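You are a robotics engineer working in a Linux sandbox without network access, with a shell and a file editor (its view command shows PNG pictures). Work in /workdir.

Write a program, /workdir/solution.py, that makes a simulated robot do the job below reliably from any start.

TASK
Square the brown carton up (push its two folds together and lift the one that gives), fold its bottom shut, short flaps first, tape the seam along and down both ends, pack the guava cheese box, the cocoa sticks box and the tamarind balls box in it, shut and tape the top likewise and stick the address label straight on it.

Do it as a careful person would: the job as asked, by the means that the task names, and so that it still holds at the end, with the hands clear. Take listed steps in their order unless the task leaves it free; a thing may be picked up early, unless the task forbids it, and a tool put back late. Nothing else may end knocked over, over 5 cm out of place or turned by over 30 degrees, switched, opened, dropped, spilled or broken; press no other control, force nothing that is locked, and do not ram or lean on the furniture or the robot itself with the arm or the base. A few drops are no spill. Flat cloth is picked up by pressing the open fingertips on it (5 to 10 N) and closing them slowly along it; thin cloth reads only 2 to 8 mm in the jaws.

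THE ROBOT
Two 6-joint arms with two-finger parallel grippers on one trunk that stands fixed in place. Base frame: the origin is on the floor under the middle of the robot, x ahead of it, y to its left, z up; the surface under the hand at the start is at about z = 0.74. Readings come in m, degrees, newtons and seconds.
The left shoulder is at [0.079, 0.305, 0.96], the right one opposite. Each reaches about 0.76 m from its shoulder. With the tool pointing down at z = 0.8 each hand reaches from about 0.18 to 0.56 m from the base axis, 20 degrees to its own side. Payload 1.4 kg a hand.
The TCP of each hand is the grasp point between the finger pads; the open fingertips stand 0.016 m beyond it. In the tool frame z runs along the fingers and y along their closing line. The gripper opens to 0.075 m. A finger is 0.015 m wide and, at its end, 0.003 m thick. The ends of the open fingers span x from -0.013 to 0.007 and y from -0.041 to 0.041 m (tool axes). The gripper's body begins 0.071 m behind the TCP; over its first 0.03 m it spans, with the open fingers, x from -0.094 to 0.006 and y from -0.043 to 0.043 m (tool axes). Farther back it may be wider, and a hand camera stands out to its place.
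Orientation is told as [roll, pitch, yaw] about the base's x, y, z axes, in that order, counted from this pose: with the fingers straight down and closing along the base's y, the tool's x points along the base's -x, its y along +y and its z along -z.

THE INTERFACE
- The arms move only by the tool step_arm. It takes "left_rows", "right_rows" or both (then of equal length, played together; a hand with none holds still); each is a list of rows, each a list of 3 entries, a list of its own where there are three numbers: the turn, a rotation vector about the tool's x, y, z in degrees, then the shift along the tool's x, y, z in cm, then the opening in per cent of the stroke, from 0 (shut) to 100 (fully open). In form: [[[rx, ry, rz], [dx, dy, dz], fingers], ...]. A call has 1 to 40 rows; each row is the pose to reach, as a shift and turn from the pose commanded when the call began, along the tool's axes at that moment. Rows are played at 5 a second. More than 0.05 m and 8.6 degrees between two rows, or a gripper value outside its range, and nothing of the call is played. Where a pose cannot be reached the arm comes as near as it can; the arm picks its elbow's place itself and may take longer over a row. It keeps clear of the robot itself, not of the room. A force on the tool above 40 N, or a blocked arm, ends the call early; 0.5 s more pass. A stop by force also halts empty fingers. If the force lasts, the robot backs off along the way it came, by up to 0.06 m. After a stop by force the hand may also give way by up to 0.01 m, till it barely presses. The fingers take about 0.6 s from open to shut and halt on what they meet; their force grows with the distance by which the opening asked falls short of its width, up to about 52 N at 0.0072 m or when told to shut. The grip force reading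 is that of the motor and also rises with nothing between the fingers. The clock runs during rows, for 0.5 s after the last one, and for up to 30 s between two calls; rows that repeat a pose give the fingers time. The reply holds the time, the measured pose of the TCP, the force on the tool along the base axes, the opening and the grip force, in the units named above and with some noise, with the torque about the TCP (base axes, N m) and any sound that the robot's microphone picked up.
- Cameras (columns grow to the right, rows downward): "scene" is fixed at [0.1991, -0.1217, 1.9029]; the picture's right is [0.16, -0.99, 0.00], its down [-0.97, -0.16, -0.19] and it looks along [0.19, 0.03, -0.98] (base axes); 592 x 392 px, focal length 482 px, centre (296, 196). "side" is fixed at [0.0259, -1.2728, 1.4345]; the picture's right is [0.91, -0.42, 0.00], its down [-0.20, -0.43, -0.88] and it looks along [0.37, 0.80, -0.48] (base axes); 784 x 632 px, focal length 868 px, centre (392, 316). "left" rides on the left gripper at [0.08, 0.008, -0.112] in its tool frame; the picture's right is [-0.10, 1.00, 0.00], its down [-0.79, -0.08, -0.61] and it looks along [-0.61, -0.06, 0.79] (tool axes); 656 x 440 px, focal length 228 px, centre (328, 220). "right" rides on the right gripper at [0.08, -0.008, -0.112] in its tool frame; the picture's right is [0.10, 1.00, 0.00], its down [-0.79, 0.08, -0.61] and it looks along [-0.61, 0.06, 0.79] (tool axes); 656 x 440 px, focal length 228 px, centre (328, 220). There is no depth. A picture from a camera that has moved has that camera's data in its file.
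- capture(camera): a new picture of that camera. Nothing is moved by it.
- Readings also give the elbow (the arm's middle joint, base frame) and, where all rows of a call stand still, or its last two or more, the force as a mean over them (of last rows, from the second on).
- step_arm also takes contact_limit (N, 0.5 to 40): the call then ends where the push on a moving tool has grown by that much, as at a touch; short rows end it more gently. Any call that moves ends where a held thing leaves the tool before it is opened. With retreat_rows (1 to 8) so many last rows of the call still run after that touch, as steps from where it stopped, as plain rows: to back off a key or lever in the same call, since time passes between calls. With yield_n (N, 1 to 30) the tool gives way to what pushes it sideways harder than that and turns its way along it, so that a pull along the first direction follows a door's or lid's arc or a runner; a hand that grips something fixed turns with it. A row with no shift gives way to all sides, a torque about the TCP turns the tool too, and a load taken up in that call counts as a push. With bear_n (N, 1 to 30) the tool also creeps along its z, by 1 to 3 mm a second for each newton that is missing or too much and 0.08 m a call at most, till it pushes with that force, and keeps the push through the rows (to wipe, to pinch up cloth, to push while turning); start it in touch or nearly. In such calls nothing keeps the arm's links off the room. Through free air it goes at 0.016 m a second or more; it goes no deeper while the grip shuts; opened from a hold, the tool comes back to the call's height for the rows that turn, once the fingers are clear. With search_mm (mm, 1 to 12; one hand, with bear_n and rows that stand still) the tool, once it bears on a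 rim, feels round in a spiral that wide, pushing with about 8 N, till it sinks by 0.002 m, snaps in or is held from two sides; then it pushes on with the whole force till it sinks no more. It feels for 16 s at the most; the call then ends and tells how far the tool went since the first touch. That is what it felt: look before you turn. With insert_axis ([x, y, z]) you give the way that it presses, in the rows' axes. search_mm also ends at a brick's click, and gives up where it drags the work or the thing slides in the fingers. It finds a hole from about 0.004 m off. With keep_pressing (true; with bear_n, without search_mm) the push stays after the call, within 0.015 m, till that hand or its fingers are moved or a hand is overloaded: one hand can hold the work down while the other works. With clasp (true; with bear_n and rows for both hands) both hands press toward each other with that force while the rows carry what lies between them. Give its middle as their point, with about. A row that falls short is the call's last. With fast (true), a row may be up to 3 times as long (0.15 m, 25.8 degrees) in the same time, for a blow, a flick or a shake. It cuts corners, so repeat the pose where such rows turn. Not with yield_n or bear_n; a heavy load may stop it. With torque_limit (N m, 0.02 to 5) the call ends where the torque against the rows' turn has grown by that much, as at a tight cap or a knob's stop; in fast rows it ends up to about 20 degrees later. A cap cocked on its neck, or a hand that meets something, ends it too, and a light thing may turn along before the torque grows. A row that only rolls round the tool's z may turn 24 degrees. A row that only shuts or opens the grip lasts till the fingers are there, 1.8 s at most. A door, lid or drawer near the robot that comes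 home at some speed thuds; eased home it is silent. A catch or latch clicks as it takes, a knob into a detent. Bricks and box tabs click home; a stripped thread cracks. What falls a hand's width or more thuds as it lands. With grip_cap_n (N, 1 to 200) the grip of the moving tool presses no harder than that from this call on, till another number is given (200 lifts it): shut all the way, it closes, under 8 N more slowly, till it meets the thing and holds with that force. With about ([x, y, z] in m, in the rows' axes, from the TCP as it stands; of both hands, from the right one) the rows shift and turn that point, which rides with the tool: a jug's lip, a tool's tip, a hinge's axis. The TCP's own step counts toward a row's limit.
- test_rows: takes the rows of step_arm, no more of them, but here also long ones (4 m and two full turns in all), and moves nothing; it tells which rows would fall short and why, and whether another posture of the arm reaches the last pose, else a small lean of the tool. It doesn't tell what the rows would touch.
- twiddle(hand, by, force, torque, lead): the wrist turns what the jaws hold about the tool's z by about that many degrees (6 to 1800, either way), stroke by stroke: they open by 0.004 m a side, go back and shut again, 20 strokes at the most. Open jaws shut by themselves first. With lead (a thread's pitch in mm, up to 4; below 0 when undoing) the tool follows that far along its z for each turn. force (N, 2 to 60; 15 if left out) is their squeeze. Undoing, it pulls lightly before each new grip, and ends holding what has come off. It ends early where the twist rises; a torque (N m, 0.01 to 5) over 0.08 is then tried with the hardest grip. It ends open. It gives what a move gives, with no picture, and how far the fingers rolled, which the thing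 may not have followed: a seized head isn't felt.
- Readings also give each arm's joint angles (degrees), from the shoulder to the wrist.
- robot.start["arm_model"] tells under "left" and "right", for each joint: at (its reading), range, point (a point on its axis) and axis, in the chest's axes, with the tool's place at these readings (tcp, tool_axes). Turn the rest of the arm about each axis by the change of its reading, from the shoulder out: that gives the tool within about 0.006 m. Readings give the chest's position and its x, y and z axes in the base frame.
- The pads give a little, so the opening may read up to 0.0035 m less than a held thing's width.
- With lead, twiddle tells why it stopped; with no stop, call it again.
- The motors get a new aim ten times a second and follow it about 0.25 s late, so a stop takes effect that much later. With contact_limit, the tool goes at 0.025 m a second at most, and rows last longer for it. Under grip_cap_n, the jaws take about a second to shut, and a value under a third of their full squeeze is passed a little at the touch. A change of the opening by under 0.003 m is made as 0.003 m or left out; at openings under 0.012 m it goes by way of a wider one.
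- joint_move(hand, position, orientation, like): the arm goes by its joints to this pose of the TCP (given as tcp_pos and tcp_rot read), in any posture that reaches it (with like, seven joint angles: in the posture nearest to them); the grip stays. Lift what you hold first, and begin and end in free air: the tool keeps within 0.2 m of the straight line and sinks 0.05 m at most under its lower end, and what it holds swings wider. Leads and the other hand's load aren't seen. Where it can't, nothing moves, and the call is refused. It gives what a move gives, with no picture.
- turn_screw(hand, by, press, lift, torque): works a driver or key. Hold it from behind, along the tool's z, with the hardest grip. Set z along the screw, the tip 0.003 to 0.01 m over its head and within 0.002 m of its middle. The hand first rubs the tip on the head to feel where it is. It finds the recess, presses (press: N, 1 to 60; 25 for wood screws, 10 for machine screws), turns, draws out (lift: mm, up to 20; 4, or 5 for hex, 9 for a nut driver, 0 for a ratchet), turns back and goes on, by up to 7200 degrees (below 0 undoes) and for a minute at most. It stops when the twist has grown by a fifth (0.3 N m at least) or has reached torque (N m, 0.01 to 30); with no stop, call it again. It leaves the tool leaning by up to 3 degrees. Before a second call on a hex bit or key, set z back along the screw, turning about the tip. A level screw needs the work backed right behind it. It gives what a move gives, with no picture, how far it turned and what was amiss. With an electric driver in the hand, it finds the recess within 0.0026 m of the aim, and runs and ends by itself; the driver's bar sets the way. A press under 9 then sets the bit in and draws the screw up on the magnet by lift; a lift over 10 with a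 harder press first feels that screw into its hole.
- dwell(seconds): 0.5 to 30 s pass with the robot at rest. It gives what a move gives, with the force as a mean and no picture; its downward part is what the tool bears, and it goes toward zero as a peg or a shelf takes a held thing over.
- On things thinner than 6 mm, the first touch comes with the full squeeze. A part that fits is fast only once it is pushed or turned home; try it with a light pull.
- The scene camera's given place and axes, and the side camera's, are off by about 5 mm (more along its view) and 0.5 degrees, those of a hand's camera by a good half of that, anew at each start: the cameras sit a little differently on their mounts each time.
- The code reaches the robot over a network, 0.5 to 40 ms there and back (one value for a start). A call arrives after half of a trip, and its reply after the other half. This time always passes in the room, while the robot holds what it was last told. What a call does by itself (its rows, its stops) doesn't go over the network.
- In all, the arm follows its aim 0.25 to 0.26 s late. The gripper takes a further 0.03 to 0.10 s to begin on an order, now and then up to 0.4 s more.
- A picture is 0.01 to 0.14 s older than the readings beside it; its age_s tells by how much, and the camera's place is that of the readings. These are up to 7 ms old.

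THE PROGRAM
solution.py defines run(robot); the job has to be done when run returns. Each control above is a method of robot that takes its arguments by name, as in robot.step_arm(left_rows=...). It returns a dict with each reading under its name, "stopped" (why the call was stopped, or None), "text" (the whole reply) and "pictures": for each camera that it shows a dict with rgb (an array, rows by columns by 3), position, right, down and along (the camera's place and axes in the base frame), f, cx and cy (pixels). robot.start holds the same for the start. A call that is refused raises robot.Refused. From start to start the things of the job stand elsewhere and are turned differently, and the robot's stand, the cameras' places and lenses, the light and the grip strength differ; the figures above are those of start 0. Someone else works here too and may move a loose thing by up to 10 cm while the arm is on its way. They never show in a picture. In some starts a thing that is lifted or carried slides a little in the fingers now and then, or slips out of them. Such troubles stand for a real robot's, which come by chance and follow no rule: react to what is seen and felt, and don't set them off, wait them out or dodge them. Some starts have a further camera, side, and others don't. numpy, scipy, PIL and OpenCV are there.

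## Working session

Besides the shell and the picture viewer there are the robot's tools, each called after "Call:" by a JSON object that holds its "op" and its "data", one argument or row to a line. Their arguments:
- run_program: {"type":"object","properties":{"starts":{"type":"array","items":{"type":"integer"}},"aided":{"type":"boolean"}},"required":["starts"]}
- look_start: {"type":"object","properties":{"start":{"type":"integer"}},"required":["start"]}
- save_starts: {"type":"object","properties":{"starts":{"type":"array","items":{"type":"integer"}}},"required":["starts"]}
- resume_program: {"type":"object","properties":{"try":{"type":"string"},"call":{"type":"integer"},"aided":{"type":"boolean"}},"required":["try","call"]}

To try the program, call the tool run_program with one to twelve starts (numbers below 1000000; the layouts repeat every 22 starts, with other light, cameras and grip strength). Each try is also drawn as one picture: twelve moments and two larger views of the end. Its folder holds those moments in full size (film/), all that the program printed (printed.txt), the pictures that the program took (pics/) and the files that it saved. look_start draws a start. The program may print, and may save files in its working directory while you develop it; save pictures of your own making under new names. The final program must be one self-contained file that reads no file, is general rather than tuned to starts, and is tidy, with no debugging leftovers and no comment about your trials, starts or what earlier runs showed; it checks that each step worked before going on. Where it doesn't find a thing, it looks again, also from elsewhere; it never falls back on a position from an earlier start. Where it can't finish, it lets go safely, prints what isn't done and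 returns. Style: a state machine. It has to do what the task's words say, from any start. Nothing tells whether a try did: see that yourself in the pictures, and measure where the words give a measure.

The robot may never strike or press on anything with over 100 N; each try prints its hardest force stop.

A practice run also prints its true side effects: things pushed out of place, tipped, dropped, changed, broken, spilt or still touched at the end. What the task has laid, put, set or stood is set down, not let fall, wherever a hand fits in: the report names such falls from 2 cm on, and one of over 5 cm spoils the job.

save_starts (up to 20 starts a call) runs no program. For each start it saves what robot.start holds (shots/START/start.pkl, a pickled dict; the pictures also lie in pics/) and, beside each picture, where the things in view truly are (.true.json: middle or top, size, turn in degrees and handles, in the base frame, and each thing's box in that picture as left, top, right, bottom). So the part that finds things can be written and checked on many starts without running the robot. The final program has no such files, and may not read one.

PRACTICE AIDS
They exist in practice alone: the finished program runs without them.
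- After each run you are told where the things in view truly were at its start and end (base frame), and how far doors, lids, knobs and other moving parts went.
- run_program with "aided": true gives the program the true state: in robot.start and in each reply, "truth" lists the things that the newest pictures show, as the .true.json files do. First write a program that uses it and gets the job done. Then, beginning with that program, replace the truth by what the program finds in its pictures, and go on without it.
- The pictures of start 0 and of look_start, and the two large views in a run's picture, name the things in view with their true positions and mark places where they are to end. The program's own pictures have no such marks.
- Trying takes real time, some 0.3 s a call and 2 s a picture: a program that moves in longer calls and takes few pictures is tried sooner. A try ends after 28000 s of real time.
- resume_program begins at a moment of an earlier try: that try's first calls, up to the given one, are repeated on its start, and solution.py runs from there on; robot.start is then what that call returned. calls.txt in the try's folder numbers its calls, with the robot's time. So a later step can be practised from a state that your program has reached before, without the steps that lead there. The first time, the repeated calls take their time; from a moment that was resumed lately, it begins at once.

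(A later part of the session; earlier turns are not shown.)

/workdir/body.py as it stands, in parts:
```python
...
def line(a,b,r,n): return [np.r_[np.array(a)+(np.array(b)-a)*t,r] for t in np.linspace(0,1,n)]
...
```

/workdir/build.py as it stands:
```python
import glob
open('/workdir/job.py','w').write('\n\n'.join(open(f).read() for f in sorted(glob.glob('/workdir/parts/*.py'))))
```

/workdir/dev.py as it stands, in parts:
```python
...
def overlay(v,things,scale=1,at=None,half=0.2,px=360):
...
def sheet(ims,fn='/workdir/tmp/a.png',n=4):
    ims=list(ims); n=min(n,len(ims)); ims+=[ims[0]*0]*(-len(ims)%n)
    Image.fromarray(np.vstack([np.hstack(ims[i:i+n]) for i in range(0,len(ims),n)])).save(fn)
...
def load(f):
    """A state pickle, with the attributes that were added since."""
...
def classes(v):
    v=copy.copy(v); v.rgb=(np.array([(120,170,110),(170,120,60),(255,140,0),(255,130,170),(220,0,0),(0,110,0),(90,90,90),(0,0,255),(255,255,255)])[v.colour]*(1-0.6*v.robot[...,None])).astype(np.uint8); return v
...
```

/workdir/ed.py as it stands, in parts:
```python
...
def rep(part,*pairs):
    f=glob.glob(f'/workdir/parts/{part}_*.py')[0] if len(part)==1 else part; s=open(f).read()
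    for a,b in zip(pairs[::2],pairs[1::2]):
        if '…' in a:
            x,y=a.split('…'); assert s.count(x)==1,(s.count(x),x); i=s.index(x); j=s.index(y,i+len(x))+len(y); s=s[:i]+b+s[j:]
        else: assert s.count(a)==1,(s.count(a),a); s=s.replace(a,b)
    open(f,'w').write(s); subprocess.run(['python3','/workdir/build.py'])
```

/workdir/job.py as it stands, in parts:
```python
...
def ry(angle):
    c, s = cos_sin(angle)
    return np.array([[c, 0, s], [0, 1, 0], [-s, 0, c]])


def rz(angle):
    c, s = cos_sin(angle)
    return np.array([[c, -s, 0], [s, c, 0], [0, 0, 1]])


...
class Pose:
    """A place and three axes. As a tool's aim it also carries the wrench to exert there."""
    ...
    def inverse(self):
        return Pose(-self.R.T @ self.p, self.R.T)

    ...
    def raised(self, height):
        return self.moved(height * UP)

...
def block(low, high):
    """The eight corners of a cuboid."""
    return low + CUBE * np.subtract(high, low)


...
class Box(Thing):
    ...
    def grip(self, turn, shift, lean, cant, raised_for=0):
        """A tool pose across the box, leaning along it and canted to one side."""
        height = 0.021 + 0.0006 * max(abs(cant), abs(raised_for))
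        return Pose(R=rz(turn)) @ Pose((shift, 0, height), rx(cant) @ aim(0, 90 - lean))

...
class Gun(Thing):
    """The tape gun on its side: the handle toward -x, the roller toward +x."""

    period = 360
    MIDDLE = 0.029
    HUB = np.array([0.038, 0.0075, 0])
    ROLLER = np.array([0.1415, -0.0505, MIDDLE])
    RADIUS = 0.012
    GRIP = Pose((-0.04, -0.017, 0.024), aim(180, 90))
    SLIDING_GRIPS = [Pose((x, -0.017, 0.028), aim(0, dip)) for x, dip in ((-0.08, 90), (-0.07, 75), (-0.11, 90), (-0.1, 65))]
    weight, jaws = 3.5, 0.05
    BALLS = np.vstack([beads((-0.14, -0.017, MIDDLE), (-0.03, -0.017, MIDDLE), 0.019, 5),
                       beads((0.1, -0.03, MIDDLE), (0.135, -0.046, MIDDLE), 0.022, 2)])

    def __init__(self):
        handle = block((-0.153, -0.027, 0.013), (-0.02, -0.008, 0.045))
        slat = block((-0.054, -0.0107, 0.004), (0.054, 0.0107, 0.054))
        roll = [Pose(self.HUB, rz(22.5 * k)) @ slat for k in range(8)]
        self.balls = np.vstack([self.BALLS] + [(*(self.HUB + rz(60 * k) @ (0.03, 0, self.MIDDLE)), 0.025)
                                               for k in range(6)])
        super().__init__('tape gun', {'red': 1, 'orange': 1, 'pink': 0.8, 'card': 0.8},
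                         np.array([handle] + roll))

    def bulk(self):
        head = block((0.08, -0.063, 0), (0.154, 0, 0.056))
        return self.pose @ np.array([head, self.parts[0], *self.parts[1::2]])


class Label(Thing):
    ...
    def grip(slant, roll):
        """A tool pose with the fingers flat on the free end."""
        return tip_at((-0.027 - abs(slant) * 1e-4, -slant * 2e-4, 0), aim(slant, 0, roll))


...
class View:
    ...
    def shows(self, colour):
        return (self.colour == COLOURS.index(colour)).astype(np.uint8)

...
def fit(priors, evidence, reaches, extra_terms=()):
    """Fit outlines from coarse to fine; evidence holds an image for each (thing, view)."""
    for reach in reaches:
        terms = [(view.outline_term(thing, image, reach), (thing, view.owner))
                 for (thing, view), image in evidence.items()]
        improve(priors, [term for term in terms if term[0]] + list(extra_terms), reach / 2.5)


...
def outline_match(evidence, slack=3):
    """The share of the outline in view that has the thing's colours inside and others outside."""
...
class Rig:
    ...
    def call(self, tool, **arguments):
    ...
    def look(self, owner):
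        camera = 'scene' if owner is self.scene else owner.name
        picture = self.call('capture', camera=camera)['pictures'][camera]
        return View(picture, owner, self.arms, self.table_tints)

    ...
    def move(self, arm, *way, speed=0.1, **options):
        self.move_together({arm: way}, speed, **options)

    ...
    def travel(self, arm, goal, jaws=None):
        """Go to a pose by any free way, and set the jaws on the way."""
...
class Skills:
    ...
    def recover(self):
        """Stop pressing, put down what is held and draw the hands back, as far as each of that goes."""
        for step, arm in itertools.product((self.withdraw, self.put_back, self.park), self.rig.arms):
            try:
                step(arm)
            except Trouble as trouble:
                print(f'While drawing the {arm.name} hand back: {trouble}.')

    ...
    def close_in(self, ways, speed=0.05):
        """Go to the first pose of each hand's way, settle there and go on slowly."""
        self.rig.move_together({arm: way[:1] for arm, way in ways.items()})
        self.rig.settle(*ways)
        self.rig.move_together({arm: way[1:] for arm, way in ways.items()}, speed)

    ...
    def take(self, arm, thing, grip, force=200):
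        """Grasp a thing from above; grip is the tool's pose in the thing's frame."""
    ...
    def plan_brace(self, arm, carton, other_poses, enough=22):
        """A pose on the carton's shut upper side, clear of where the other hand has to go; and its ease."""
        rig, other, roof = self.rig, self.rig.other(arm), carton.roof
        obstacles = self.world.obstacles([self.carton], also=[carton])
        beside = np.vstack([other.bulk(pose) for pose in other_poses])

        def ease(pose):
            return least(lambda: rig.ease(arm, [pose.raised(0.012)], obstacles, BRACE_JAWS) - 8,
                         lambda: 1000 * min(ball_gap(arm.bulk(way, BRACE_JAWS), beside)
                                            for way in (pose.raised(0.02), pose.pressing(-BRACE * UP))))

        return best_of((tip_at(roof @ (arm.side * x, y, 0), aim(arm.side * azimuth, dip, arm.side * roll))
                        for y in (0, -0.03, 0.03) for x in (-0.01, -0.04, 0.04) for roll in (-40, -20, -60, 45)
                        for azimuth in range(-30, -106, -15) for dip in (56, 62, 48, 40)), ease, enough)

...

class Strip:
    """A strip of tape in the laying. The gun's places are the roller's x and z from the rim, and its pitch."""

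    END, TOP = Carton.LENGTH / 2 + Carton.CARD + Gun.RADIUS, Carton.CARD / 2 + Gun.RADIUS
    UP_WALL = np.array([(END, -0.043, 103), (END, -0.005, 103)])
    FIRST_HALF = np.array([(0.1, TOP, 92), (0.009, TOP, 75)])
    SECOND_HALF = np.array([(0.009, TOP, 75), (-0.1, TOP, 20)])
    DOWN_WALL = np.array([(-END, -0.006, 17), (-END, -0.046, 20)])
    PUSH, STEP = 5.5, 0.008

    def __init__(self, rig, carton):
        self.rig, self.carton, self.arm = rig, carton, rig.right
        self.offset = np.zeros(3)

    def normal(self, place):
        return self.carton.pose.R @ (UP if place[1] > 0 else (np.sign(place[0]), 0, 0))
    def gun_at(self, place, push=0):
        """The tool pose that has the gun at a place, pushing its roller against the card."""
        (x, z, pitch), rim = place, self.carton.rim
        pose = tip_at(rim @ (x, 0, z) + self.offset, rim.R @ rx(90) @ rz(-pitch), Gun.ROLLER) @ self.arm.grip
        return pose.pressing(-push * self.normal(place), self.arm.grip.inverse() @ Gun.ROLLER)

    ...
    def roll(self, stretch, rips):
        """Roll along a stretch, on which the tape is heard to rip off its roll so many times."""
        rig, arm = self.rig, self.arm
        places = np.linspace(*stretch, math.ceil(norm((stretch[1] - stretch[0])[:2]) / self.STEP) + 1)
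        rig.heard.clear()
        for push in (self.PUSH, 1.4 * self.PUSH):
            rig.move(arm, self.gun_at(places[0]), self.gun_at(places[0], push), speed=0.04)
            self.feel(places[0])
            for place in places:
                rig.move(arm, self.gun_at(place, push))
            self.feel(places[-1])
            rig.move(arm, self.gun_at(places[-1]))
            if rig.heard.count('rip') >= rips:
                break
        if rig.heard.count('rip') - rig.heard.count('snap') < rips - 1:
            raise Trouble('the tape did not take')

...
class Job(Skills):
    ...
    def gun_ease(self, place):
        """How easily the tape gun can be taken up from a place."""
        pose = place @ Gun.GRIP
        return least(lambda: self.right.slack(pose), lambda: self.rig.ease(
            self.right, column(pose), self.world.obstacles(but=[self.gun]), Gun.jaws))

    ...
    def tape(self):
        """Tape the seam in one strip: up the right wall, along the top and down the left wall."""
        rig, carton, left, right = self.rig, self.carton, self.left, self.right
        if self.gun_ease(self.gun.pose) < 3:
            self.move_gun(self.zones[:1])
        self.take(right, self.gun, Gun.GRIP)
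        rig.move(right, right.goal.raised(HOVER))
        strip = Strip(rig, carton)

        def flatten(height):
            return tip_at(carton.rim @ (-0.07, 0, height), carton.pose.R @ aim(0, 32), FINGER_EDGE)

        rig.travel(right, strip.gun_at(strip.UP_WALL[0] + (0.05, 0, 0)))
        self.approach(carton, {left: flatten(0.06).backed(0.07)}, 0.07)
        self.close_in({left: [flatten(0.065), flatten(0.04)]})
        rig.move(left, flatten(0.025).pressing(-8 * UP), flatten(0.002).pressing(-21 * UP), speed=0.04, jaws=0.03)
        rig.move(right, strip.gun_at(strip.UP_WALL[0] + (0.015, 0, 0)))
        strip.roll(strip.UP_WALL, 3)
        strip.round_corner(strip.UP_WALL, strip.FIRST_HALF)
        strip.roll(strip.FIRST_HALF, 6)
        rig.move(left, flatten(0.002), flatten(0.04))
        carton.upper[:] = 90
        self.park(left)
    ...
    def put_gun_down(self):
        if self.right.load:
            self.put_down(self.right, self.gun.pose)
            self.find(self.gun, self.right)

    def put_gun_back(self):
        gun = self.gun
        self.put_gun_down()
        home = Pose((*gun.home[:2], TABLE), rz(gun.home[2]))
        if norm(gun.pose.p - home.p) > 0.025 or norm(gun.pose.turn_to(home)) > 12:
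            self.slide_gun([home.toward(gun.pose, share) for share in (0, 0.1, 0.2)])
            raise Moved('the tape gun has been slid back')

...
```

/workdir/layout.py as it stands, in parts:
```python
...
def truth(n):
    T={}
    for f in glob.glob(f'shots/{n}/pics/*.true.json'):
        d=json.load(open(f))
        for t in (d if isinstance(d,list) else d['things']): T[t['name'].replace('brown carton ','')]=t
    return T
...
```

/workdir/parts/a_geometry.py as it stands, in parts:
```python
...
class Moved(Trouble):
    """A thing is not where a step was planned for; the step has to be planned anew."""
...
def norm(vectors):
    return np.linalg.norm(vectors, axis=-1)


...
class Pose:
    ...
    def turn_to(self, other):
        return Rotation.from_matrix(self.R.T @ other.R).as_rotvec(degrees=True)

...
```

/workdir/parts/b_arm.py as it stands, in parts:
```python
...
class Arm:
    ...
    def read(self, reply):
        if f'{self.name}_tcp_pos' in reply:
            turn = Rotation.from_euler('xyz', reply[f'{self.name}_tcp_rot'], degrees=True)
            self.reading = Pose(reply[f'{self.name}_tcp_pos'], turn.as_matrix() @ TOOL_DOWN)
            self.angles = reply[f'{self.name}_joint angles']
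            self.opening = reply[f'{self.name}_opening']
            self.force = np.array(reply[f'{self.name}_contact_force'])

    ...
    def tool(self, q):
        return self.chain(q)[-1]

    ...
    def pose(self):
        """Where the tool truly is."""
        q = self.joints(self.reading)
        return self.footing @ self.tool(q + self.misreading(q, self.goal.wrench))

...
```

Call:
{"op": "resume_program", "data": {
  "try": "108_start17",
  "call": 263,
  "aided": true
}}

```text
start 17: the program ran to its end; ended at 444 s after 3 calls; force stops 0; side effects: parcel back bottom is still touched; parcel front bottom is still touched; parcel gun is still touched; picture: runs/113_start17/film.png
truly, at the start (base frame, m): brown carton middle [0.389, -0.111, 0.742], turned -64.0 degrees; guava cheese box middle [0.254, 0.234, 0.756], turned -88.0 degrees; brown carton inside top [0.349, -0.131, 0.813], turned -64.0 degrees; cocoa sticks box middle [0.453, 0.109, 0.758], turned -4.0 degrees; tamarind balls box middle [0.217, 0.085, 0.759], turned 129.0 degrees; address label middle [0.396, 0.215, 0.815], turned -75.0 degrees; brown carton front bottom flap middle [0.311, -0.149, 0.742], turned to 0.0 degrees (shut 90.0, open 0.0); brown carton left bottom flap middle [0.3, -0.116, 0.748], turned to 0.0 degrees (shut 90.0, open 0.0); brown carton left wall middle [0.374, -0.08, 0.748], turned to 2.0 degrees (shut 90.0, open 0.0); brown carton back bottom flap middle [0.372, -0.275, 0.751], turned to 0.0 degrees (shut 90.0, open 0.0); brown carton back wall middle [0.45, -0.237, 0.751], turned to 178.0 degrees (shut 90.0, open 0.0); brown carton right bottom flap middle [0.391, -0.305, 0.744], turned to -0.0 degrees (shut 90.0, open 0.0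); brown carton front top flap middle [0.467, -0.074, 0.742], turned to 0.0 degrees (shut 90.0, open 0.0); brown carton right wall middle [0.465, -0.269, 0.744], turned to 2.0 degrees (shut 90.0, open 0.0); brown carton left top flap middle [0.448, -0.044, 0.748], turned to 0.0 degrees (shut 90.0, open 0.0); brown carton back top flap middle [0.528, -0.2, 0.751], turned to 0.0 degrees (shut 90.0, open 0.0)
truly, at the end (base frame, m): brown carton middle [0.35, -0.118, 0.862], turned -83.0 degrees; guava cheese box middle [0.254, 0.234, 0.756], turned -88.0 degrees; brown carton inside top [0.421, -0.108, 0.907], turned -83.0 degrees; cocoa sticks box middle [0.322, 0.342, 0.758], turned -29.0 degrees; tamarind balls box middle [0.217, 0.085, 0.759], turned 129.0 degrees; address label middle [0.396, 0.215, 0.815], turned -75.0 degrees; brown carton left bottom flap middle [0.412, -0.039, 0.908], turned to 90.0 degrees (shut 90.0, open 0.0); brown carton left wall middle [0.408, -0.004, 0.861], turned to 89.0 degrees (shut 90.0, open 0.0); red tape gun middle [0.462, -0.308, 0.995], turned 47.0 degrees; brown carton front bottom flap middle [0.385, -0.113, 0.913], turned to 90.3 degrees (shut 90.0, open 0.0); brown carton back bottom flap middle [0.457, -0.106, 0.913], turned to 90.3 degrees (shut 90.0, open 0.0); brown carton back wall middle [0.493, -0.102, 0.862], turned to 91.0 degrees (shut 90.0, open 0.0); brown carton left top flap middle [0.408, -0.005, 0.779], turned to 0.0 degrees (shut 90.0, open 0.0); brown carton right bottom flap middle [0.431, -0.18, 0.91], turned to 90.0 degrees (shut 90.0, open 0.0); brown carton front top flap middle [0.351, -0.118, 0.776], turned to 1.5 degrees (shut 90.0, open 0.0); brown carton back top flap middle [0.493, -0.103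, 0.776], turned to -0.2 degrees (shut 90.0, open 0.0)
truly, parts that move: brown carton front bottom flap turns from 90 (shut) to 0 (open) degrees: 0 at the start, 0 to 90.3 on the way, 90.3 at the end; brown carton left bottom flap turns from 90 (shut) to 0 (open) degrees: 0 at the start, 0 to 90 on the way, 90 at the end; brown carton left wall turns from 90 (shut) to 0 (open) degrees: 2 at the start, 2 to 89 on the way, 89 at the end; brown carton back bottom flap turns from 90 (shut) to 0 (open) degrees: 0 at the start, 0 to 90.3 on the way, 90.3 at the end; brown carton back wall turns from 90 (shut) to 0 (open) degrees: 178 at the start, 91 to 178 on the way, 91 at the end; brown carton right bottom flap turns from 90 (shut) to 0 (open) degrees: -0 at the start, -0 to 90 on the way, 90 at the end; brown carton front top flap turns from 90 (shut) to 0 (open) degrees: 0 at the start, 0 to 1.5 on the way, 1.5 at the end; brown carton right wall turns from 90 (shut) to 0 (open) degrees: 2 at the start, 2 to 2 on the way, 2 at the end
```

```bash
cd /workdir; cat > _t.py <<'E'
from dev import *
for r in ('108','111'):
    w,th,views,tr=pickle.load(open(f'runs/{r}_start17/im/0247.pkl','rb')); print(tr['red tape gun'])
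j,views,tr=load('runs/113_start17/held.pkl')
a=j.right; B=a.pose@a.grip.inverse()@j.gun.parts
v=views[1]
sheet([overlay(v,[B]),overlay(classes(v),[B])])
E
python3 _t.py
```

```text
{'name': 'red tape gun', 'centre': [0.467, -0.36, 0.99], 'size': [0.307, 0.125, 0.058], 'yaw': 41.0, 'tilt': 108, 'foot_top_z': [0.825, 1.155], 'handles': [[0.437, -0.367, 1.08]]}
{'name': 'red tape gun', 'centre': [0.448, -0.362, 0.993], 'size': [0.307, 0.125, 0.058], 'yaw': 83.0, 'tilt': 93, 'foot_top_z': [0.828, 1.158], 'handles': [[0.444, -0.368, 1.088]]}
```

View /workdir/tmp/a.png

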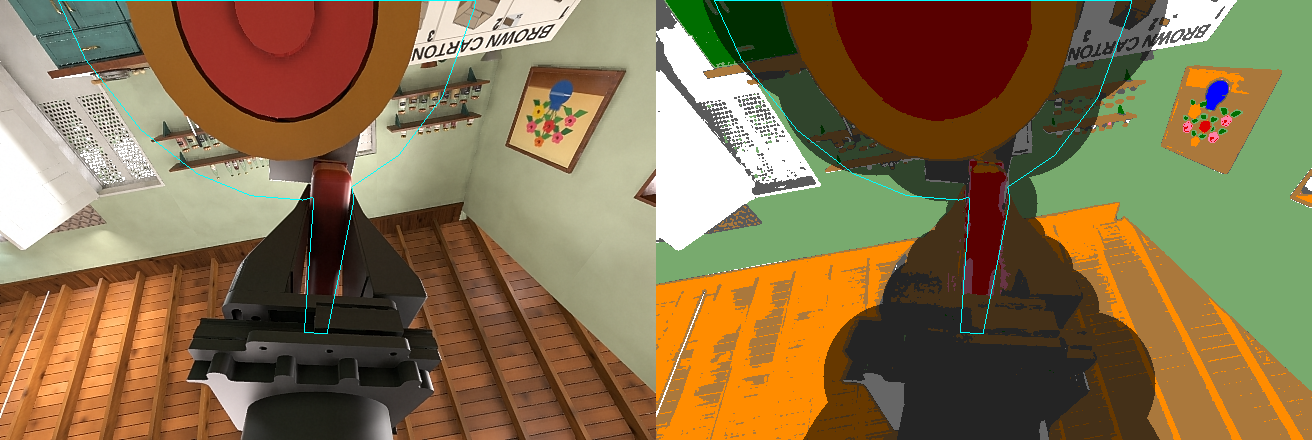

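```bash
cd /workdir; cat > _t.py <<'E'
from dev import *
for d in sorted(glob.glob('runs/*')):
    if int(d[5:8])<85 or not os.path.exists(d+'/log.txt'): continue
    L=open(d+'/log.txt').read(); out=[]
    for m in re.finditer(r'\[(\d+)\] brown[^\n]*\n(?:   [^\n]*\n)*  \[\d+\] roll',L):
        try: w,th,views,tr=pickle.load(open(f'{d}/im/{int(m[1]):04d}.pkl','rb'))
        except Exception as e: continue
        g=tr['red tape gun']; c=tr['brown carton']; v=rz(-c['yaw'])@(np.array(g['centre'])-g['handles'][0])
        out.append(f"{m[1]}:{g['tilt']}")
    if out: print(d[5:],*out,end=' | ')
E
python3 _t.py
```

```text
095_start3 320:90 592:89 | 095_start4 267:89 539:89 | 096_start1 246:90 | 096_start2 347:89 618:89 | 096_start5 251:89 | 096_start8 234:90 | 103_start1 277:90 | 104_start10 234:89 | 104_start12 335:89 | 104_start6 283:90 587:90 | 108_start14 354:90 | 108_start15 293:89 586:89 | 108_start16 366:89 462:89 | 108_start17 247:108 300:95 384:94 | 108_start19 324:90 670:90 | 108_start20 279:89 575:89 | 108_start21 253:89 | 110_start17 247:108 | 
```

```bash
cd /workdir; cat > exp.py <<'E'
from dev import *
import pickle
def run(j,log,save):
    spy=j.rig.robot; a=j.right; rig=j.rig; data=[]
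    def see(tag):
        r=spy.capture(camera='scene'); g=spy.truth['red tape gun']; v=rig.look(a); data.append((tag,v,a.pose,g))
        log(tag,f"t {spy.t:.1f}",r['right_grasp_force'],r['right_opening'],g['tilt'],g['foot_top_z'],((a.pose.inverse()@np.array([g['centre'],g['handles'][0]]))*1e3).round().ravel())
    j.take(a,j.gun,Gun.GRIP); see('grip')
    rig.move(a,a.goal.raised(0.02),speed=0.03); see('2cm')
    rig.move(a,a.goal.raised(0.05)); see('7cm')
    for k in range(3): rig.call('dwell',seconds=3); see('dwell')
    s=Strip(rig,j.carton); rig.travel(a,s.gun_at(s.UP_WALL[0]+(0.05,0,0))); see('wall')
    rig.call('dwell',seconds=5); see('dwell')
    rig.travel(a,(j.gun.pose@a.grip).raised(0.05)); see('back')
    j.rig.robot=None; pickle.dump((j,data),open('held.pkl','wb')); j.rig.robot=spy
E
```

```text
(no output)
```

Call:
{"op": "resume_program", "data": {
  "try": "108_start17",
  "call": 233,
  "aided": true
}}

```text
start 17: the program ran to its end; ended at 409 s after 10 calls; force stops 0; side effects: parcel gun is still touched; picture: runs/114_start17/film.png
truly, at the start (base frame, m): brown carton middle [0.389, -0.111, 0.742], turned -64.0 degrees; guava cheese box middle [0.254, 0.234, 0.756], turned -88.0 degrees; brown carton inside top [0.349, -0.131, 0.813], turned -64.0 degrees; cocoa sticks box middle [0.453, 0.109, 0.758], turned -4.0 degrees; tamarind balls box middle [0.217, 0.085, 0.759], turned 129.0 degrees; address label middle [0.396, 0.215, 0.815], turned -75.0 degrees; brown carton front bottom flap middle [0.311, -0.149, 0.742], turned to 0.0 degrees (shut 90.0, open 0.0); brown carton left bottom flap middle [0.3, -0.116, 0.748], turned to 0.0 degrees (shut 90.0, open 0.0); brown carton left wall middle [0.374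, -0.08, 0.748], turned to 2.0 degrees (shut 90.0, open 0.0); brown carton back bottom flap middle [0.372, -0.275, 0.751], turned to 0.0 degrees (shut 90.0, open 0.0); brown carton back wall middle [0.45, -0.237, 0.751], turned to 178.0 degrees (shut 90.0, open 0.0); brown carton right bottom flap middle [0.391, -0.305, 0.744], turned to -0.0 degrees (shut 90.0, open 0.0); brown carton front top flap middle [0.467, -0.074, 0.742], turned to 0.0 degrees (shut 90.0, open 0.0); brown carton right wall middle [0.465, -0.269, 0.744], turned to 2.0 degrees (shut 90.0, open 0.0); brown carton left top flap middle [0.448, -0.044, 0.748], turned to 0.0 degrees (shut 90.0, open 0.0); brown carton back top flap middle [0.528, -0.2, 0.751], turned to 0.0 degrees (shut 90.0, open 0.0)
truly, at the end (base frame, m): brown carton middle [0.35, -0.119, 0.861], turned -83.0 degrees; guava cheese box middle [0.254, 0.234, 0.756], turned -88.0 degrees; brown carton inside top [0.422, -0.11, 0.906], turned -83.0 degrees; cocoa sticks box middle [0.322, 0.342, 0.758], turned -29.0 degrees; tamarind balls box middle [0.217, 0.085, 0.759], turned 129.0 degrees; address label middle [0.396, 0.215, 0.815], turned -75.0 degrees; red tape gun middle [0.304, -0.509, 0.769], turned 17.0 degrees; brown carton left bottom flap middle [0.413, -0.041, 0.91], turned to 87.8 degrees (shut 90.0, open 0.0); brown carton front bottom flap middle [0.378, -0.115, 0.934], turned to 51.3 degrees (shut 90.0, open 0.0); brown carton back bottom flap middle [0.469, -0.107, 0.938], turned to 42.8 degrees (shut 90.0, open 0.0); brown carton left wall middle [0.409, -0.005, 0.861], turned to 88.6 degrees (shut 90.0, open 0.0); brown carton right bottom flap middle [0.431, -0.182, 0.91], turned to 87.3 degrees (shut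 90.0, open 0.0); brown carton back wall middle [0.493, -0.104, 0.861], turned to 91.4 degrees (shut 90.0, open 0.0); brown carton left top flap middle [0.409, -0.005, 0.779], turned to 0.0 degrees (shut 90.0, open 0.0); brown carton right wall middle [0.435, -0.217, 0.861], turned to 88.6 degrees (shut 90.0, open 0.0); brown carton front top flap middle [0.351, -0.118, 0.775], turned to 1.6 degrees (shut 90.0, open 0.0)
truly, parts that move: brown carton front bottom flap turns from 90 (shut) to 0 (open) degrees: 0 at the start, 0 to 51.3 on the way, 51.3 at the end; brown carton left bottom flap turns from 90 (shut) to 0 (open) degrees: 0 at the start, 0 to 87.8 on the way, 87.8 at the end; brown carton left wall turns from 90 (shut) to 0 (open) degrees: 2 at the start, 2 to 88.6 on the way, 88.6 at the end; brown carton back bottom flap turns from 90 (shut) to 0 (open) degrees: 0 at the start, 0 to 42.8 on the way, 42.8 at the end; brown carton back wall turns from 90 (shut) to 0 (open) degrees: 178 at the start, 91.4 to 178 on the way, 91.4 at the end; brown carton right bottom flap turns from 90 (shut) to 0 (open) degrees: -0 at the start, -0 to 87.3 on the way, 87.3 at the end; brown carton front top flap turns from 90 (shut) to 0 (open) degrees: 0 at the start, 0 to 1.6 on the way, 1.6 at the end; brown carton right wall turns from 90 (shut) to 0 (open) degrees: 2 at the start, 2 to 88.6 on the way, 88.6 at the end
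```

```bash
cd /workdir; cat runs/114_start17/log.txt
```

```text
  [237] tape   0.84 [ 0.305 -0.512] 16.6 | [ 0.305 -0.51  17.   ]
Traceback (most recent call last):
  File "/workdir/harness.py", line 77, in run
    try: exp.run(j,log,save)
         ~~~~~~~^^^^^^^^^^^^
  File "/workdir/exp.py", line 8, in run
    j.take(a,j.gun,Gun.GRIP); see('grip')
                              ~~~^^^^^^^^
  File "/workdir/exp.py", line 7, in see
    log(tag,f"t {spy.t:.1f}",r['right_grasp_force'],r['right_opening'],g['tilt'],g['foot_top_z'],((a.pose.inverse()@np.array([g['centre'],g['handles'][0]]))*1e3).round().ravel())
                             ~^^^^^^^^^^^^^^^^^^^^^
KeyError: 'right_grasp_force'
```

```bash
cd /workdir; sed -i "s/r=spy.capture(camera='scene');/r=rig.call('dwell',seconds=0.5); spy.capture(camera='scene');/" exp.py; grep -c dwell exp.py
```

```text
3
```

Call:
{"op": "resume_program", "data": {
  "try": "108_start17",
  "call": 233,
  "aided": true
}}

```text
start 17: the program ran to its end; ended at 451 s after 43 calls; force stops 0; side effects: parcel gun is still touched; picture: runs/115_start17/film.png
truly, at the start (base frame, m): brown carton middle [0.389, -0.111, 0.742], turned -64.0 degrees; guava cheese box middle [0.254, 0.234, 0.756], turned -88.0 degrees; brown carton inside top [0.349, -0.131, 0.813], turned -64.0 degrees; cocoa sticks box middle [0.453, 0.109, 0.758], turned -4.0 degrees; tamarind balls box middle [0.217, 0.085, 0.759], turned 129.0 degrees; address label middle [0.396, 0.215, 0.815], turned -75.0 degrees; brown carton front bottom flap middle [0.311, -0.149, 0.742], turned to 0.0 degrees (shut 90.0, open 0.0); brown carton left bottom flap middle [0.3, -0.116, 0.748], turned to 0.0 degrees (shut 90.0, open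 0.0); brown carton left wall middle [0.374, -0.08, 0.748], turned to 2.0 degrees (shut 90.0, open 0.0); brown carton back bottom flap middle [0.372, -0.275, 0.751], turned to 0.0 degrees (shut 90.0, open 0.0); brown carton back wall middle [0.45, -0.237, 0.751], turned to 178.0 degrees (shut 90.0, open 0.0); brown carton right bottom flap middle [0.391, -0.305, 0.744], turned to -0.0 degrees (shut 90.0, open 0.0); brown carton front top flap middle [0.467, -0.074, 0.742], turned to 0.0 degrees (shut 90.0, open 0.0); brown carton right wall middle [0.465, -0.269, 0.744], turned to 2.0 degrees (shut 90.0, open 0.0); brown carton left top flap middle [0.448, -0.044, 0.748], turned to 0.0 degrees (shut 90.0, open 0.0); brown carton back top flap middle [0.528, -0.2, 0.751], turned to 0.0 degrees (shut 90.0, open 0.0)
truly, at the end (base frame, m): brown carton middle [0.35, -0.119, 0.861], turned -83.0 degrees; guava cheese box middle [0.254, 0.234, 0.756], turned -88.0 degrees; brown carton inside top [0.422, -0.11, 0.906], turned -83.0 degrees; cocoa sticks box middle [0.322, 0.342, 0.758], turned -29.0 degrees; tamarind balls box middle [0.217, 0.085, 0.759], turned 129.0 degrees; address label middle [0.396, 0.215, 0.815], turned -75.0 degrees; red tape gun middle [0.303, -0.508, 0.818], turned 17.0 degrees; brown carton left bottom flap middle [0.413, -0.041, 0.91], turned to 87.8 degrees (shut 90.0, open 0.0); brown carton front bottom flap middle [0.378, -0.115, 0.934], turned to 51.3 degrees (shut 90.0, open 0.0); brown carton back bottom flap middle [0.469, -0.107, 0.938], turned to 42.8 degrees (shut 90.0, open 0.0); brown carton left wall middle [0.409, -0.005, 0.861], turned to 88.6 degrees (shut 90.0, open 0.0); brown carton right bottom flap middle [0.431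, -0.182, 0.91], turned to 87.3 degrees (shut 90.0, open 0.0); brown carton back wall middle [0.493, -0.104, 0.861], turned to 91.4 degrees (shut 90.0, open 0.0); brown carton left top flap middle [0.409, -0.005, 0.779], turned to 0.0 degrees (shut 90.0, open 0.0); brown carton right wall middle [0.435, -0.217, 0.861], turned to 88.6 degrees (shut 90.0, open 0.0); brown carton front top flap middle [0.351, -0.118, 0.775], turned to 1.6 degrees (shut 90.0, open 0.0)
truly, parts that move: brown carton front bottom flap turns from 90 (shut) to 0 (open) degrees: 0 at the start, 0 to 51.3 on the way, 51.3 at the end; brown carton left bottom flap turns from 90 (shut) to 0 (open) degrees: 0 at the start, 0 to 87.8 on the way, 87.8 at the end; brown carton left wall turns from 90 (shut) to 0 (open) degrees: 2 at the start, 2 to 88.6 on the way, 88.6 at the end; brown carton back bottom flap turns from 90 (shut) to 0 (open) degrees: 0 at the start, 0 to 42.8 on the way, 42.8 at the end; brown carton back wall turns from 90 (shut) to 0 (open) degrees: 178 at the start, 91.4 to 178 on the way, 91.4 at the end; brown carton right bottom flap turns from 90 (shut) to 0 (open) degrees: -0 at the start, -0 to 87.3 on the way, 87.3 at the end; brown carton front top flap turns from 90 (shut) to 0 (open) degrees: 0 at the start, 0 to 1.6 on the way, 1.6 at the end; brown carton right wall turns from 90 (shut) to 0 (open) degrees: 2 at the start, 2 to 88.6 on the way, 88.6 at the end
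```

```bash
cd /workdir; cat runs/115_start17/log.txt
```

```text
  [237] tape   0.84 [ 0.305 -0.511] 16.6 | [ 0.305 -0.51  17.   ]
grip t 410.5 53.0 0.022 0 [0.74, 0.798] [ 41. -20.  -6. -52.  -2.  -6.]
2cm t 413.1 53.8 0.022 0 [0.756, 0.816] [ 41. -20.  -5. -53.  -2.  -5.]
7cm t 415.6 52.8 0.022 0 [0.806, 0.866] [ 40. -20.  -5. -53.  -3.  -5.]
dwell t 420.3 53.0 0.022 0 [0.806, 0.867] [ 40. -20.  -4. -53.  -2.  -5.]
dwell t 424.9 52.6 0.022 0 [0.806, 0.867] [ 40. -20.  -5. -53.  -2.  -4.]
dwell t 429.6 53.1 0.022 0 [0.806, 0.867] [ 40. -21.  -5. -53.  -2.  -4.]
wall t 436.9 52.5 0.022 91 [0.831, 1.159] [ 39. -12.  -7. -54.   5. -10.]
dwell t 443.6 53.0 0.022 91 [0.831, 1.159] [ 39. -13.  -7. -54.   5. -10.]
back t 450.7 52.8 0.022 1 [0.787, 0.85] [ 42. -20.  -5. -51.  -3.  -5.]
```

```bash
cd /workdir; cat ed.py | head -30; cat > _t.py <<'E'
from dev import *
j,data=load('runs/115_start17/held.pkl')
j2,views,tr=load('runs/113_start17/held.pkl'); data.append(('slip',views[1],j2.right.pose,tr['red tape gun']))
def disc(middle,radius,low,high):
    slat=block((-radius,-radius/5,low),(radius,radius/5,high))
    return np.array([Pose(middle,rz(22.5*k))@slat for k in range(8)])
class Seat:
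    def blocks(s): return s.tool@Pose(s.x[:3],ry(s.x[3]))@Gun.GRIP.inverse()@s.core
for R,z in((0.036,0.056),(0.0345,0.056),):
    s=Seat(); s.core=disc(Gun.HUB,R,z-0.001,z); s.x=np.zeros(4); s.sigma=np.array([.005,.005,.005,0]); x0=s.x.copy(); ims=[]
    for tag,v,P,g in data:
        s.tool=P; t=time.time(); s.x=x0.copy()
        ev={(s,v):2.0*(v.shows('red')+v.shows('pink')).astype(np.float32)-1}
        fit({s:x0},ev,(60,40,25,15,8,5,3))
        print(tag,(s.x[:3]*1e3).round(1),s.x[3].round(1),round(outline_match(ev),2),round(time.time()-t,2),((P.inverse()@np.array([g['centre'],g['handles'][0]]))*1e3).round().ravel())
        if tag=='grip': x0=s.x.copy(); s.sigma=np.array([.004,0,.001,10])
        if tag in('grip','wall','slip'): ims.append(overlay(v,[s])[:200,100:500])
sheet(ims)
E
python3 _t.py
```

```text
import glob,subprocess
def rep(part,*pairs):
    f=glob.glob(f'/workdir/parts/{part}_*.py')[0] if len(part)==1 else part; s=open(f).read()
    for a,b in zip(pairs[::2],pairs[1::2]):
        if '…' in a:
            x,y=a.split('…'); assert s.count(x)==1,(s.count(x),x); i=s.index(x); j=s.index(y,i+len(x))+len(y); s=s[:i]+b+s[j:]
        else: assert s.count(a)==1,(s.count(a),a); s=s.replace(a,b)
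    open(f,'w').write(s); subprocess.run(['python3','/workdir/build.py'])
grip [ 1.3 -2.1  1.5] 0.0 0.92 0.03 [ 41. -20.  -6. -52.  -2.  -6.]
2cm [ 1.7 -2.1  1.2] -0.4 0.92 0.02 [ 41. -20.  -5. -53.  -2.  -5.]
7cm [ 1.2 -2.1  1.9] -0.2 0.94 0.02 [ 40. -20.  -5. -53.  -3.  -5.]
dwell [ 1.4 -2.1  1.8] -0.1 0.94 0.02 [ 40. -20.  -4. -53.  -2.  -5.]
dwell [ 1.2 -2.1  1.9] -0.1 0.94 0.02 [ 40. -20.  -5. -53.  -2.  -4.]
dwell [ 1.3 -2.1  1.8] -0.1 0.94 0.02 [ 40. -21.  -5. -53.  -2.  -4.]
wall [ 0.4 -2.1  2.4] 0.6 0.94 0.02 [ 39. -12.  -7. -54.   5. -10.]
dwell [ 0.3 -2.1  2.3] 0.5 0.93 0.02 [ 39. -13.  -7. -54.   5. -10.]
back [ 1.8 -2.1  0.9] -0.2 0.94 0.02 [ 42. -20.  -5. -51.  -3.  -5.]
slip [ 0.6 -2.1  1.5] -21.3 0.87 0.02 [ 39. -17.  13. -50.   2. -14.]
grip [ 1.3 -1.3 -1.9] 0.0 0.92 0.02 [ 41. -20.  -6. -52.  -2.  -6.]
2cm [ 1.7 -1.3 -2.2] -0.4 0.92 0.02 [ 41. -20.  -5. -53.  -2.  -5.]
7cm [ 1.2 -1.3 -1.5] -0.1 0.94 0.02 [ 40. -20.  -5. -53.  -3.  -5.]
dwell [ 1.3 -1.3 -1.6] -0.1 0.94 0.02 [ 40. -20.  -4. -53.  -2.  -5.]
dwell [ 1.2 -1.3 -1.5] -0.1 0.94 0.02 [ 40. -20.  -5. -53.  -2.  -4.]
dwell [ 1.2 -1.3 -1.5] -0.1 0.94 0.02 [ 40. -21.  -5. -53.  -2.  -4.]
wall [ 0.4 -1.3 -1. ] 0.6 0.94 0.02 [ 39. -12.  -7. -54.   5. -10.]
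dwell [ 0.3 -1.3 -1.1] 0.5 0.93 0.02 [ 39. -13.  -7. -54.   5. -10.]
back [ 1.7 -1.3 -2.5] -0.2 0.94 0.02 [ 42. -20.  -5. -51.  -3.  -5.]
slip [ 0.4 -1.3 -2. ] -20.5 0.84 0.02 [ 39. -17.  13. -50.   2. -14.]
```

View /workdir/tmp/a.png

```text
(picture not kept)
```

```bash
cd /workdir; cat > exp.py <<'E'
from dev import *
def run(j,log,save):
    spy=j.rig.robot; r=spy.start; spy.capture(camera='scene'); g=spy.truth['red tape gun']
    log(r['right_grasp_force'],r['right_opening'],g['tilt'],g['foot_top_z'])
E
for r in 108_start15:293 108_start19:324 108_start20:279 104_start6:283; do d=${r%:*}; n=${r#*:}; sed -n "$((n-7)),$((n-4))p" runs/$d/calls.txt | tr '\n' ';'; echo; done
```

```text
286 454.7 s step_arm;287 455.8 s step_arm;288 457.3 s step_arm;289 463.1 s step_arm;
317 519.6 s step_arm;318 520.9 s step_arm;319 522.5 s step_arm;320 528.3 s step_arm;
272 442.0 s step_arm;273 443.1 s step_arm;274 444.6 s step_arm;275 450.2 s step_arm;
276 467.9 s step_arm;277 469.3 s step_arm;278 470.8 s step_arm;279 476.5 s step_arm;
```

Call:
{"op": "resume_program", "data": {
  "try": "108_start17",
  "call": 242,
  "aided": true
}}

```text
start 17: the program ran to its end; ended at 413 s after 1 calls; force stops 0; side effects: parcel gun is still touched; picture: runs/116_start17/film.png
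truly, at the start (base frame, m): brown carton middle [0.389, -0.111, 0.742], turned -64.0 degrees; guava cheese box middle [0.254, 0.234, 0.756], turned -88.0 degrees; brown carton inside top [0.349, -0.131, 0.813], turned -64.0 degrees; cocoa sticks box middle [0.453, 0.109, 0.758], turned -4.0 degrees; tamarind balls box middle [0.217, 0.085, 0.759], turned 129.0 degrees; address label middle [0.396, 0.215, 0.815], turned -75.0 degrees; brown carton front bottom flap middle [0.311, -0.149, 0.742], turned to 0.0 degrees (shut 90.0, open 0.0); brown carton left bottom flap middle [0.3, -0.116, 0.748], turned to 0.0 degrees (shut 90.0, open 0.0); brown carton left wall middle [0.374, -0.08, 0.748], turned to 2.0 degrees (shut 90.0, open 0.0); brown carton back bottom flap middle [0.372, -0.275, 0.751], turned to 0.0 degrees (shut 90.0, open 0.0); brown carton back wall middle [0.45, -0.237, 0.751], turned to 178.0 degrees (shut 90.0, open 0.0); brown carton right bottom flap middle [0.391, -0.305, 0.744], turned to -0.0 degrees (shut 90.0, open 0.0); brown carton front top flap middle [0.467, -0.074, 0.742], turned to 0.0 degrees (shut 90.0, open 0.0); brown carton right wall middle [0.465, -0.269, 0.744], turned to 2.0 degrees (shut 90.0, open 0.0); brown carton left top flap middle [0.448, -0.044, 0.748], turned to 0.0 degrees (shut 90.0, open 0.0); brown carton back top flap middle [0.528, -0.2, 0.751], turned to 0.0 degrees (shut 90.0, open 0.0)
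truly, at the end (base frame, m): brown carton middle [0.35, -0.119, 0.861], turned -83.0 degrees; guava cheese box middle [0.254, 0.234, 0.756], turned -88.0 degrees; brown carton inside top [0.422, -0.11, 0.906], turned -83.0 degrees; cocoa sticks box middle [0.322, 0.342, 0.758], turned -29.0 degrees; tamarind balls box middle [0.217, 0.085, 0.759], turned 129.0 degrees; address label middle [0.396, 0.215, 0.815], turned -75.0 degrees; red tape gun middle [0.305, -0.508, 0.836], turned 16.0 degrees; brown carton left bottom flap middle [0.413, -0.041, 0.91], turned to 87.8 degrees (shut 90.0, open 0.0); brown carton front bottom flap middle [0.378, -0.115, 0.934], turned to 51.3 degrees (shut 90.0, open 0.0); brown carton back bottom flap middle [0.469, -0.107, 0.938], turned to 42.8 degrees (shut 90.0, open 0.0); brown carton left wall middle [0.409, -0.005, 0.861], turned to 88.6 degrees (shut 90.0, open 0.0); brown carton right bottom flap middle [0.431, -0.182, 0.91], turned to 87.3 degrees (shut 90.0, open 0.0); brown carton back wall middle [0.493, -0.104, 0.861], turned to 91.4 degrees (shut 90.0, open 0.0); brown carton left top flap middle [0.409, -0.005, 0.779], turned to 0.0 degrees (shut 90.0, open 0.0); brown carton right wall middle [0.435, -0.217, 0.861], turned to 88.6 degrees (shut 90.0, open 0.0); brown carton front top flap middle [0.351, -0.118, 0.775], turned to 1.6 degrees (shut 90.0, open 0.0)
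truly, parts that move: brown carton front bottom flap turns from 90 (shut) to 0 (open) degrees: 0 at the start, 0 to 51.3 on the way, 51.3 at the end; brown carton left bottom flap turns from 90 (shut) to 0 (open) degrees: 0 at the start, 0 to 87.8 on the way, 87.8 at the end; brown carton left wall turns from 90 (shut) to 0 (open) degrees: 2 at the start, 2 to 88.6 on the way, 88.6 at the end; brown carton back bottom flap turns from 90 (shut) to 0 (open) degrees: 0 at the start, 0 to 42.8 on the way, 42.8 at the end; brown carton back wall turns from 90 (shut) to 0 (open) degrees: 178 at the start, 91.4 to 178 on the way, 91.4 at the end; brown carton right bottom flap turns from 90 (shut) to 0 (open) degrees: -0 at the start, -0 to 87.3 on the way, 87.3 at the end; brown carton front top flap turns from 90 (shut) to 0 (open) degrees: 0 at the start, 0 to 1.6 on the way, 1.6 at the end; brown carton right wall turns from 90 (shut) to 0 (open) degrees: 2 at the start, 2 to 88.6 on the way, 88.6 at the end
```

```bash
cd /workdir; cat runs/116_start17/log.txt
```

```text
53.0 0.022 0 [0.807, 0.866]
```

```bash
cd /workdir; cat > _t.py <<'E'
from ed import rep
rep('c','''        slat = block((-0.054, -0.0107, 0.004), (0.054, 0.0107, 0.054))
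        roll = [Pose(self.HUB, rz(22.5 * k)) @ slat for k in range(8)]
''','','np.array([handle] + roll))','np.array([handle, *disc(self.HUB, 0.054, 0.004, 0.054)]))',
'''    ROLLER = np''','''    CORE = disc(HUB, 0.0355, 0.055, 0.056)
    ROLLER = np''')
rep('g','''        for step, arm in itertools.product((self.withdraw, self.put_back, self.park), self.rig.arms):
''','''        arms = sorted(self.rig.arms, key=lambda arm: bool(arm.load))
        for arm, step in [*itertools.product(arms, [self.withdraw]), *itertools.product(arms, [self.put_back, self.park])]:
''','''class Strip:
''','''class Seat:
    """How the tape gun sits in the jaws, as told by the red core of its roll in the hand's pictures.

    x holds its shift in the tool's frame and its turn round the jaws' closing line.
    """

    PIVOT = Pose((-0.03, 0, 0))

    def __init__(self, rig):
        self.rig, self.arm = rig, rig.right
        self.x, self.first, self.sigma = np.zeros(4), np.zeros(4), np.array([0.005, 0.005, 0.005, 0])
        self.measure()
        self.first, self.sigma = self.x.copy(), np.array([0.004, 0, 0.001, 10])

    def slip(self, x):
        return self.PIVOT @ Pose(x[:3], ry(x[3])) @ self.PIVOT.inverse()

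    def blocks(self):
        return self.arm.pose @ self.slip(self.x) @ Gun.GRIP.inverse() @ Gun.CORE

    def measure(self):
        view = self.rig.look(self.arm)
        evidence = {(self, view): 2 * np.float32(view.shows('red') + view.shows('pink')) - 1}
        fit({self: self.first}, evidence, (60, 40, 25, 15, 8, 5, 3))
        return outline_match(evidence, 5) > 0.5

    def follow(self):
        """Correct the hand's grip by what the gun has slid since it was taken; gives the angle of that."""
        if self.measure():
            self.arm.grip = Gun.GRIP @ self.slip(self.x - self.first).inverse()
        return norm(Gun.GRIP.turn_to(self.arm.grip))


class Strip:
''','[(-END, -0.006, 17), (-END, -0.046, 20)]','[(-END, -0.006, 9), (-END, -0.046, 12)]','(-0.1, TOP, 20)]','(-0.1, TOP, 18)]',
'''        self.offset = np.zeros(3)

    def normal''','''        self.seat, self.offset = Seat(rig), np.zeros(3)

    def normal''',
'''        for push in (self.PUSH, 1.4 * self.PUSH):
''','''        for push in (self.PUSH, 1.4 * self.PUSH):
            self.seat.follow()
''','''            for place in places:
                rig.move(arm, self.gun_at(place, push))
''','''            for k, place in enumerate(places):
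                rig.move(arm, self.gun_at(place, push))
                if k % 3 == 2:
                    self.seat.follow()
''','for y in (0, -0.03, 0.03) for x in (-0.01, -0.04, 0.04) for roll','for y in (0, -0.03, -0.048, 0.03) for x in (-0.01, -0.04, -0.07, 0.04)\n                        for roll',
'''(-40, -20, -60, 45)
                        for azimuth in range(-30, -106, -15) for dip in (56, 62, 48, 40)), ease, enough)''','''(-40, -20, -60, 45) for azimuth in (*range(-30, -106, -15), -15)
                        for dip in (56, 62, 48, 40)), ease, enough)''')
rep('h','''        if self.gun_ease(self.gun.pose) < 3:
''','''        self.put_gun_down()
        if self.gun_ease(self.gun.pose) < 3:
''','''        rig.move(right, right.goal.raised(HOVER))
        strip = Strip(rig, carton)
''','''        strip = Strip(rig, carton)
        rig.move(right, right.goal.raised(HOVER))
''','''        self.close_in({left: [flatten(0.065)''','''        if strip.seat.follow() > 8:
            raise Moved('the tape gun has turned in the jaws')
        self.close_in({left: [flatten(0.065)''')
E
python3 _t.py; grep -n "^def beads" -B8 -A6 parts/a_geometry.py
```

```text
128-CUBE = np.array(list(itertools.product((0.0, 1.0), repeat=3)))
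129-
130-
131-def block(low, high):
132-    """The eight corners of a cuboid."""
133-    return low + CUBE * np.subtract(high, low)
134-
135-
136:def beads(first, last, radius, count):
137-    """A row of balls, each as x, y, z and radius."""
138-    return np.c_[np.linspace(first, last, count), np.full(count, radius)]
139-
140-
141-def lattice(low, high, step=0.025):
142-    """Points that fill a cuboid, as balls of no size."""
```

```bash
cd /workdir; cat > _t.py <<'E'
from ed import rep
rep('a','''def beads(first''','''def disc(middle, radius, low, high):
    """Cuboids that make up an upright cylinder."""
    slat = block((-radius, -radius / 5, low), (radius, radius / 5, high))
    return np.array([Pose(middle, rz(22.5 * k)) @ slat for k in range(8)])


def beads(first''')
E
python3 _t.py; ./R 108_start17 233 "" "lay the carton on its end"; grep -n "label\|TROUB\|t=" runs/108_start14/log.txt | cut -c1-150 | head -40
```

```text
/workdir/runs/108_start17/st/233.pkl
1:[0] t=0 survey the table
3:[47] t=81 lay out the work
4:[47] t=81 make room
12:[97] t=177 make room
13:[98] t=177 slide the flat carton into reach
28:[179] t=274 square the carton up
38:[268] t=427 stand it on its top
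42:[288] t=459 fold the bottom shut
48:[340] t=539 tape the bottom
56:[420] t=659 put the tape gun down
58:[428] t=672 lay the carton on its end
62:[459] t=751 stand it on its bottom
66:[479] t=788 pack the first box
69:[499] t=820 pack the second box
71:   TROUBLE: the right hand missed the tamarind balls box ['pack:2121', 'take:1290']
74:[516] t=845 pack the second box
78:[534] t=866 pack the second box
81:[555] t=900 pack the third box
82:   TROUBLE: there is no way to move the tamarind balls box ['pack:2118', 'set_aside:2098', 'carry_box:1359']
85:[562] t=908 pack the third box
86:   TROUBLE: there is no way to move the tamarind balls box ['pack:2118', 'set_aside:2098', 'carry_box:1359']
89:[567] t=908 pack the third box
90:   TROUBLE: there is no way to move the tamarind balls box ['pack:2118', 'set_aside:2098', 'carry_box:1359']
93:[572] t=908 pack the third box
94:   TROUBLE: there is no way to move the tamarind balls box ['pack:2118', 'set_aside:2098', 'carry_box:1359']
96:[577] t=908 end, real 1047 cpu 134
```

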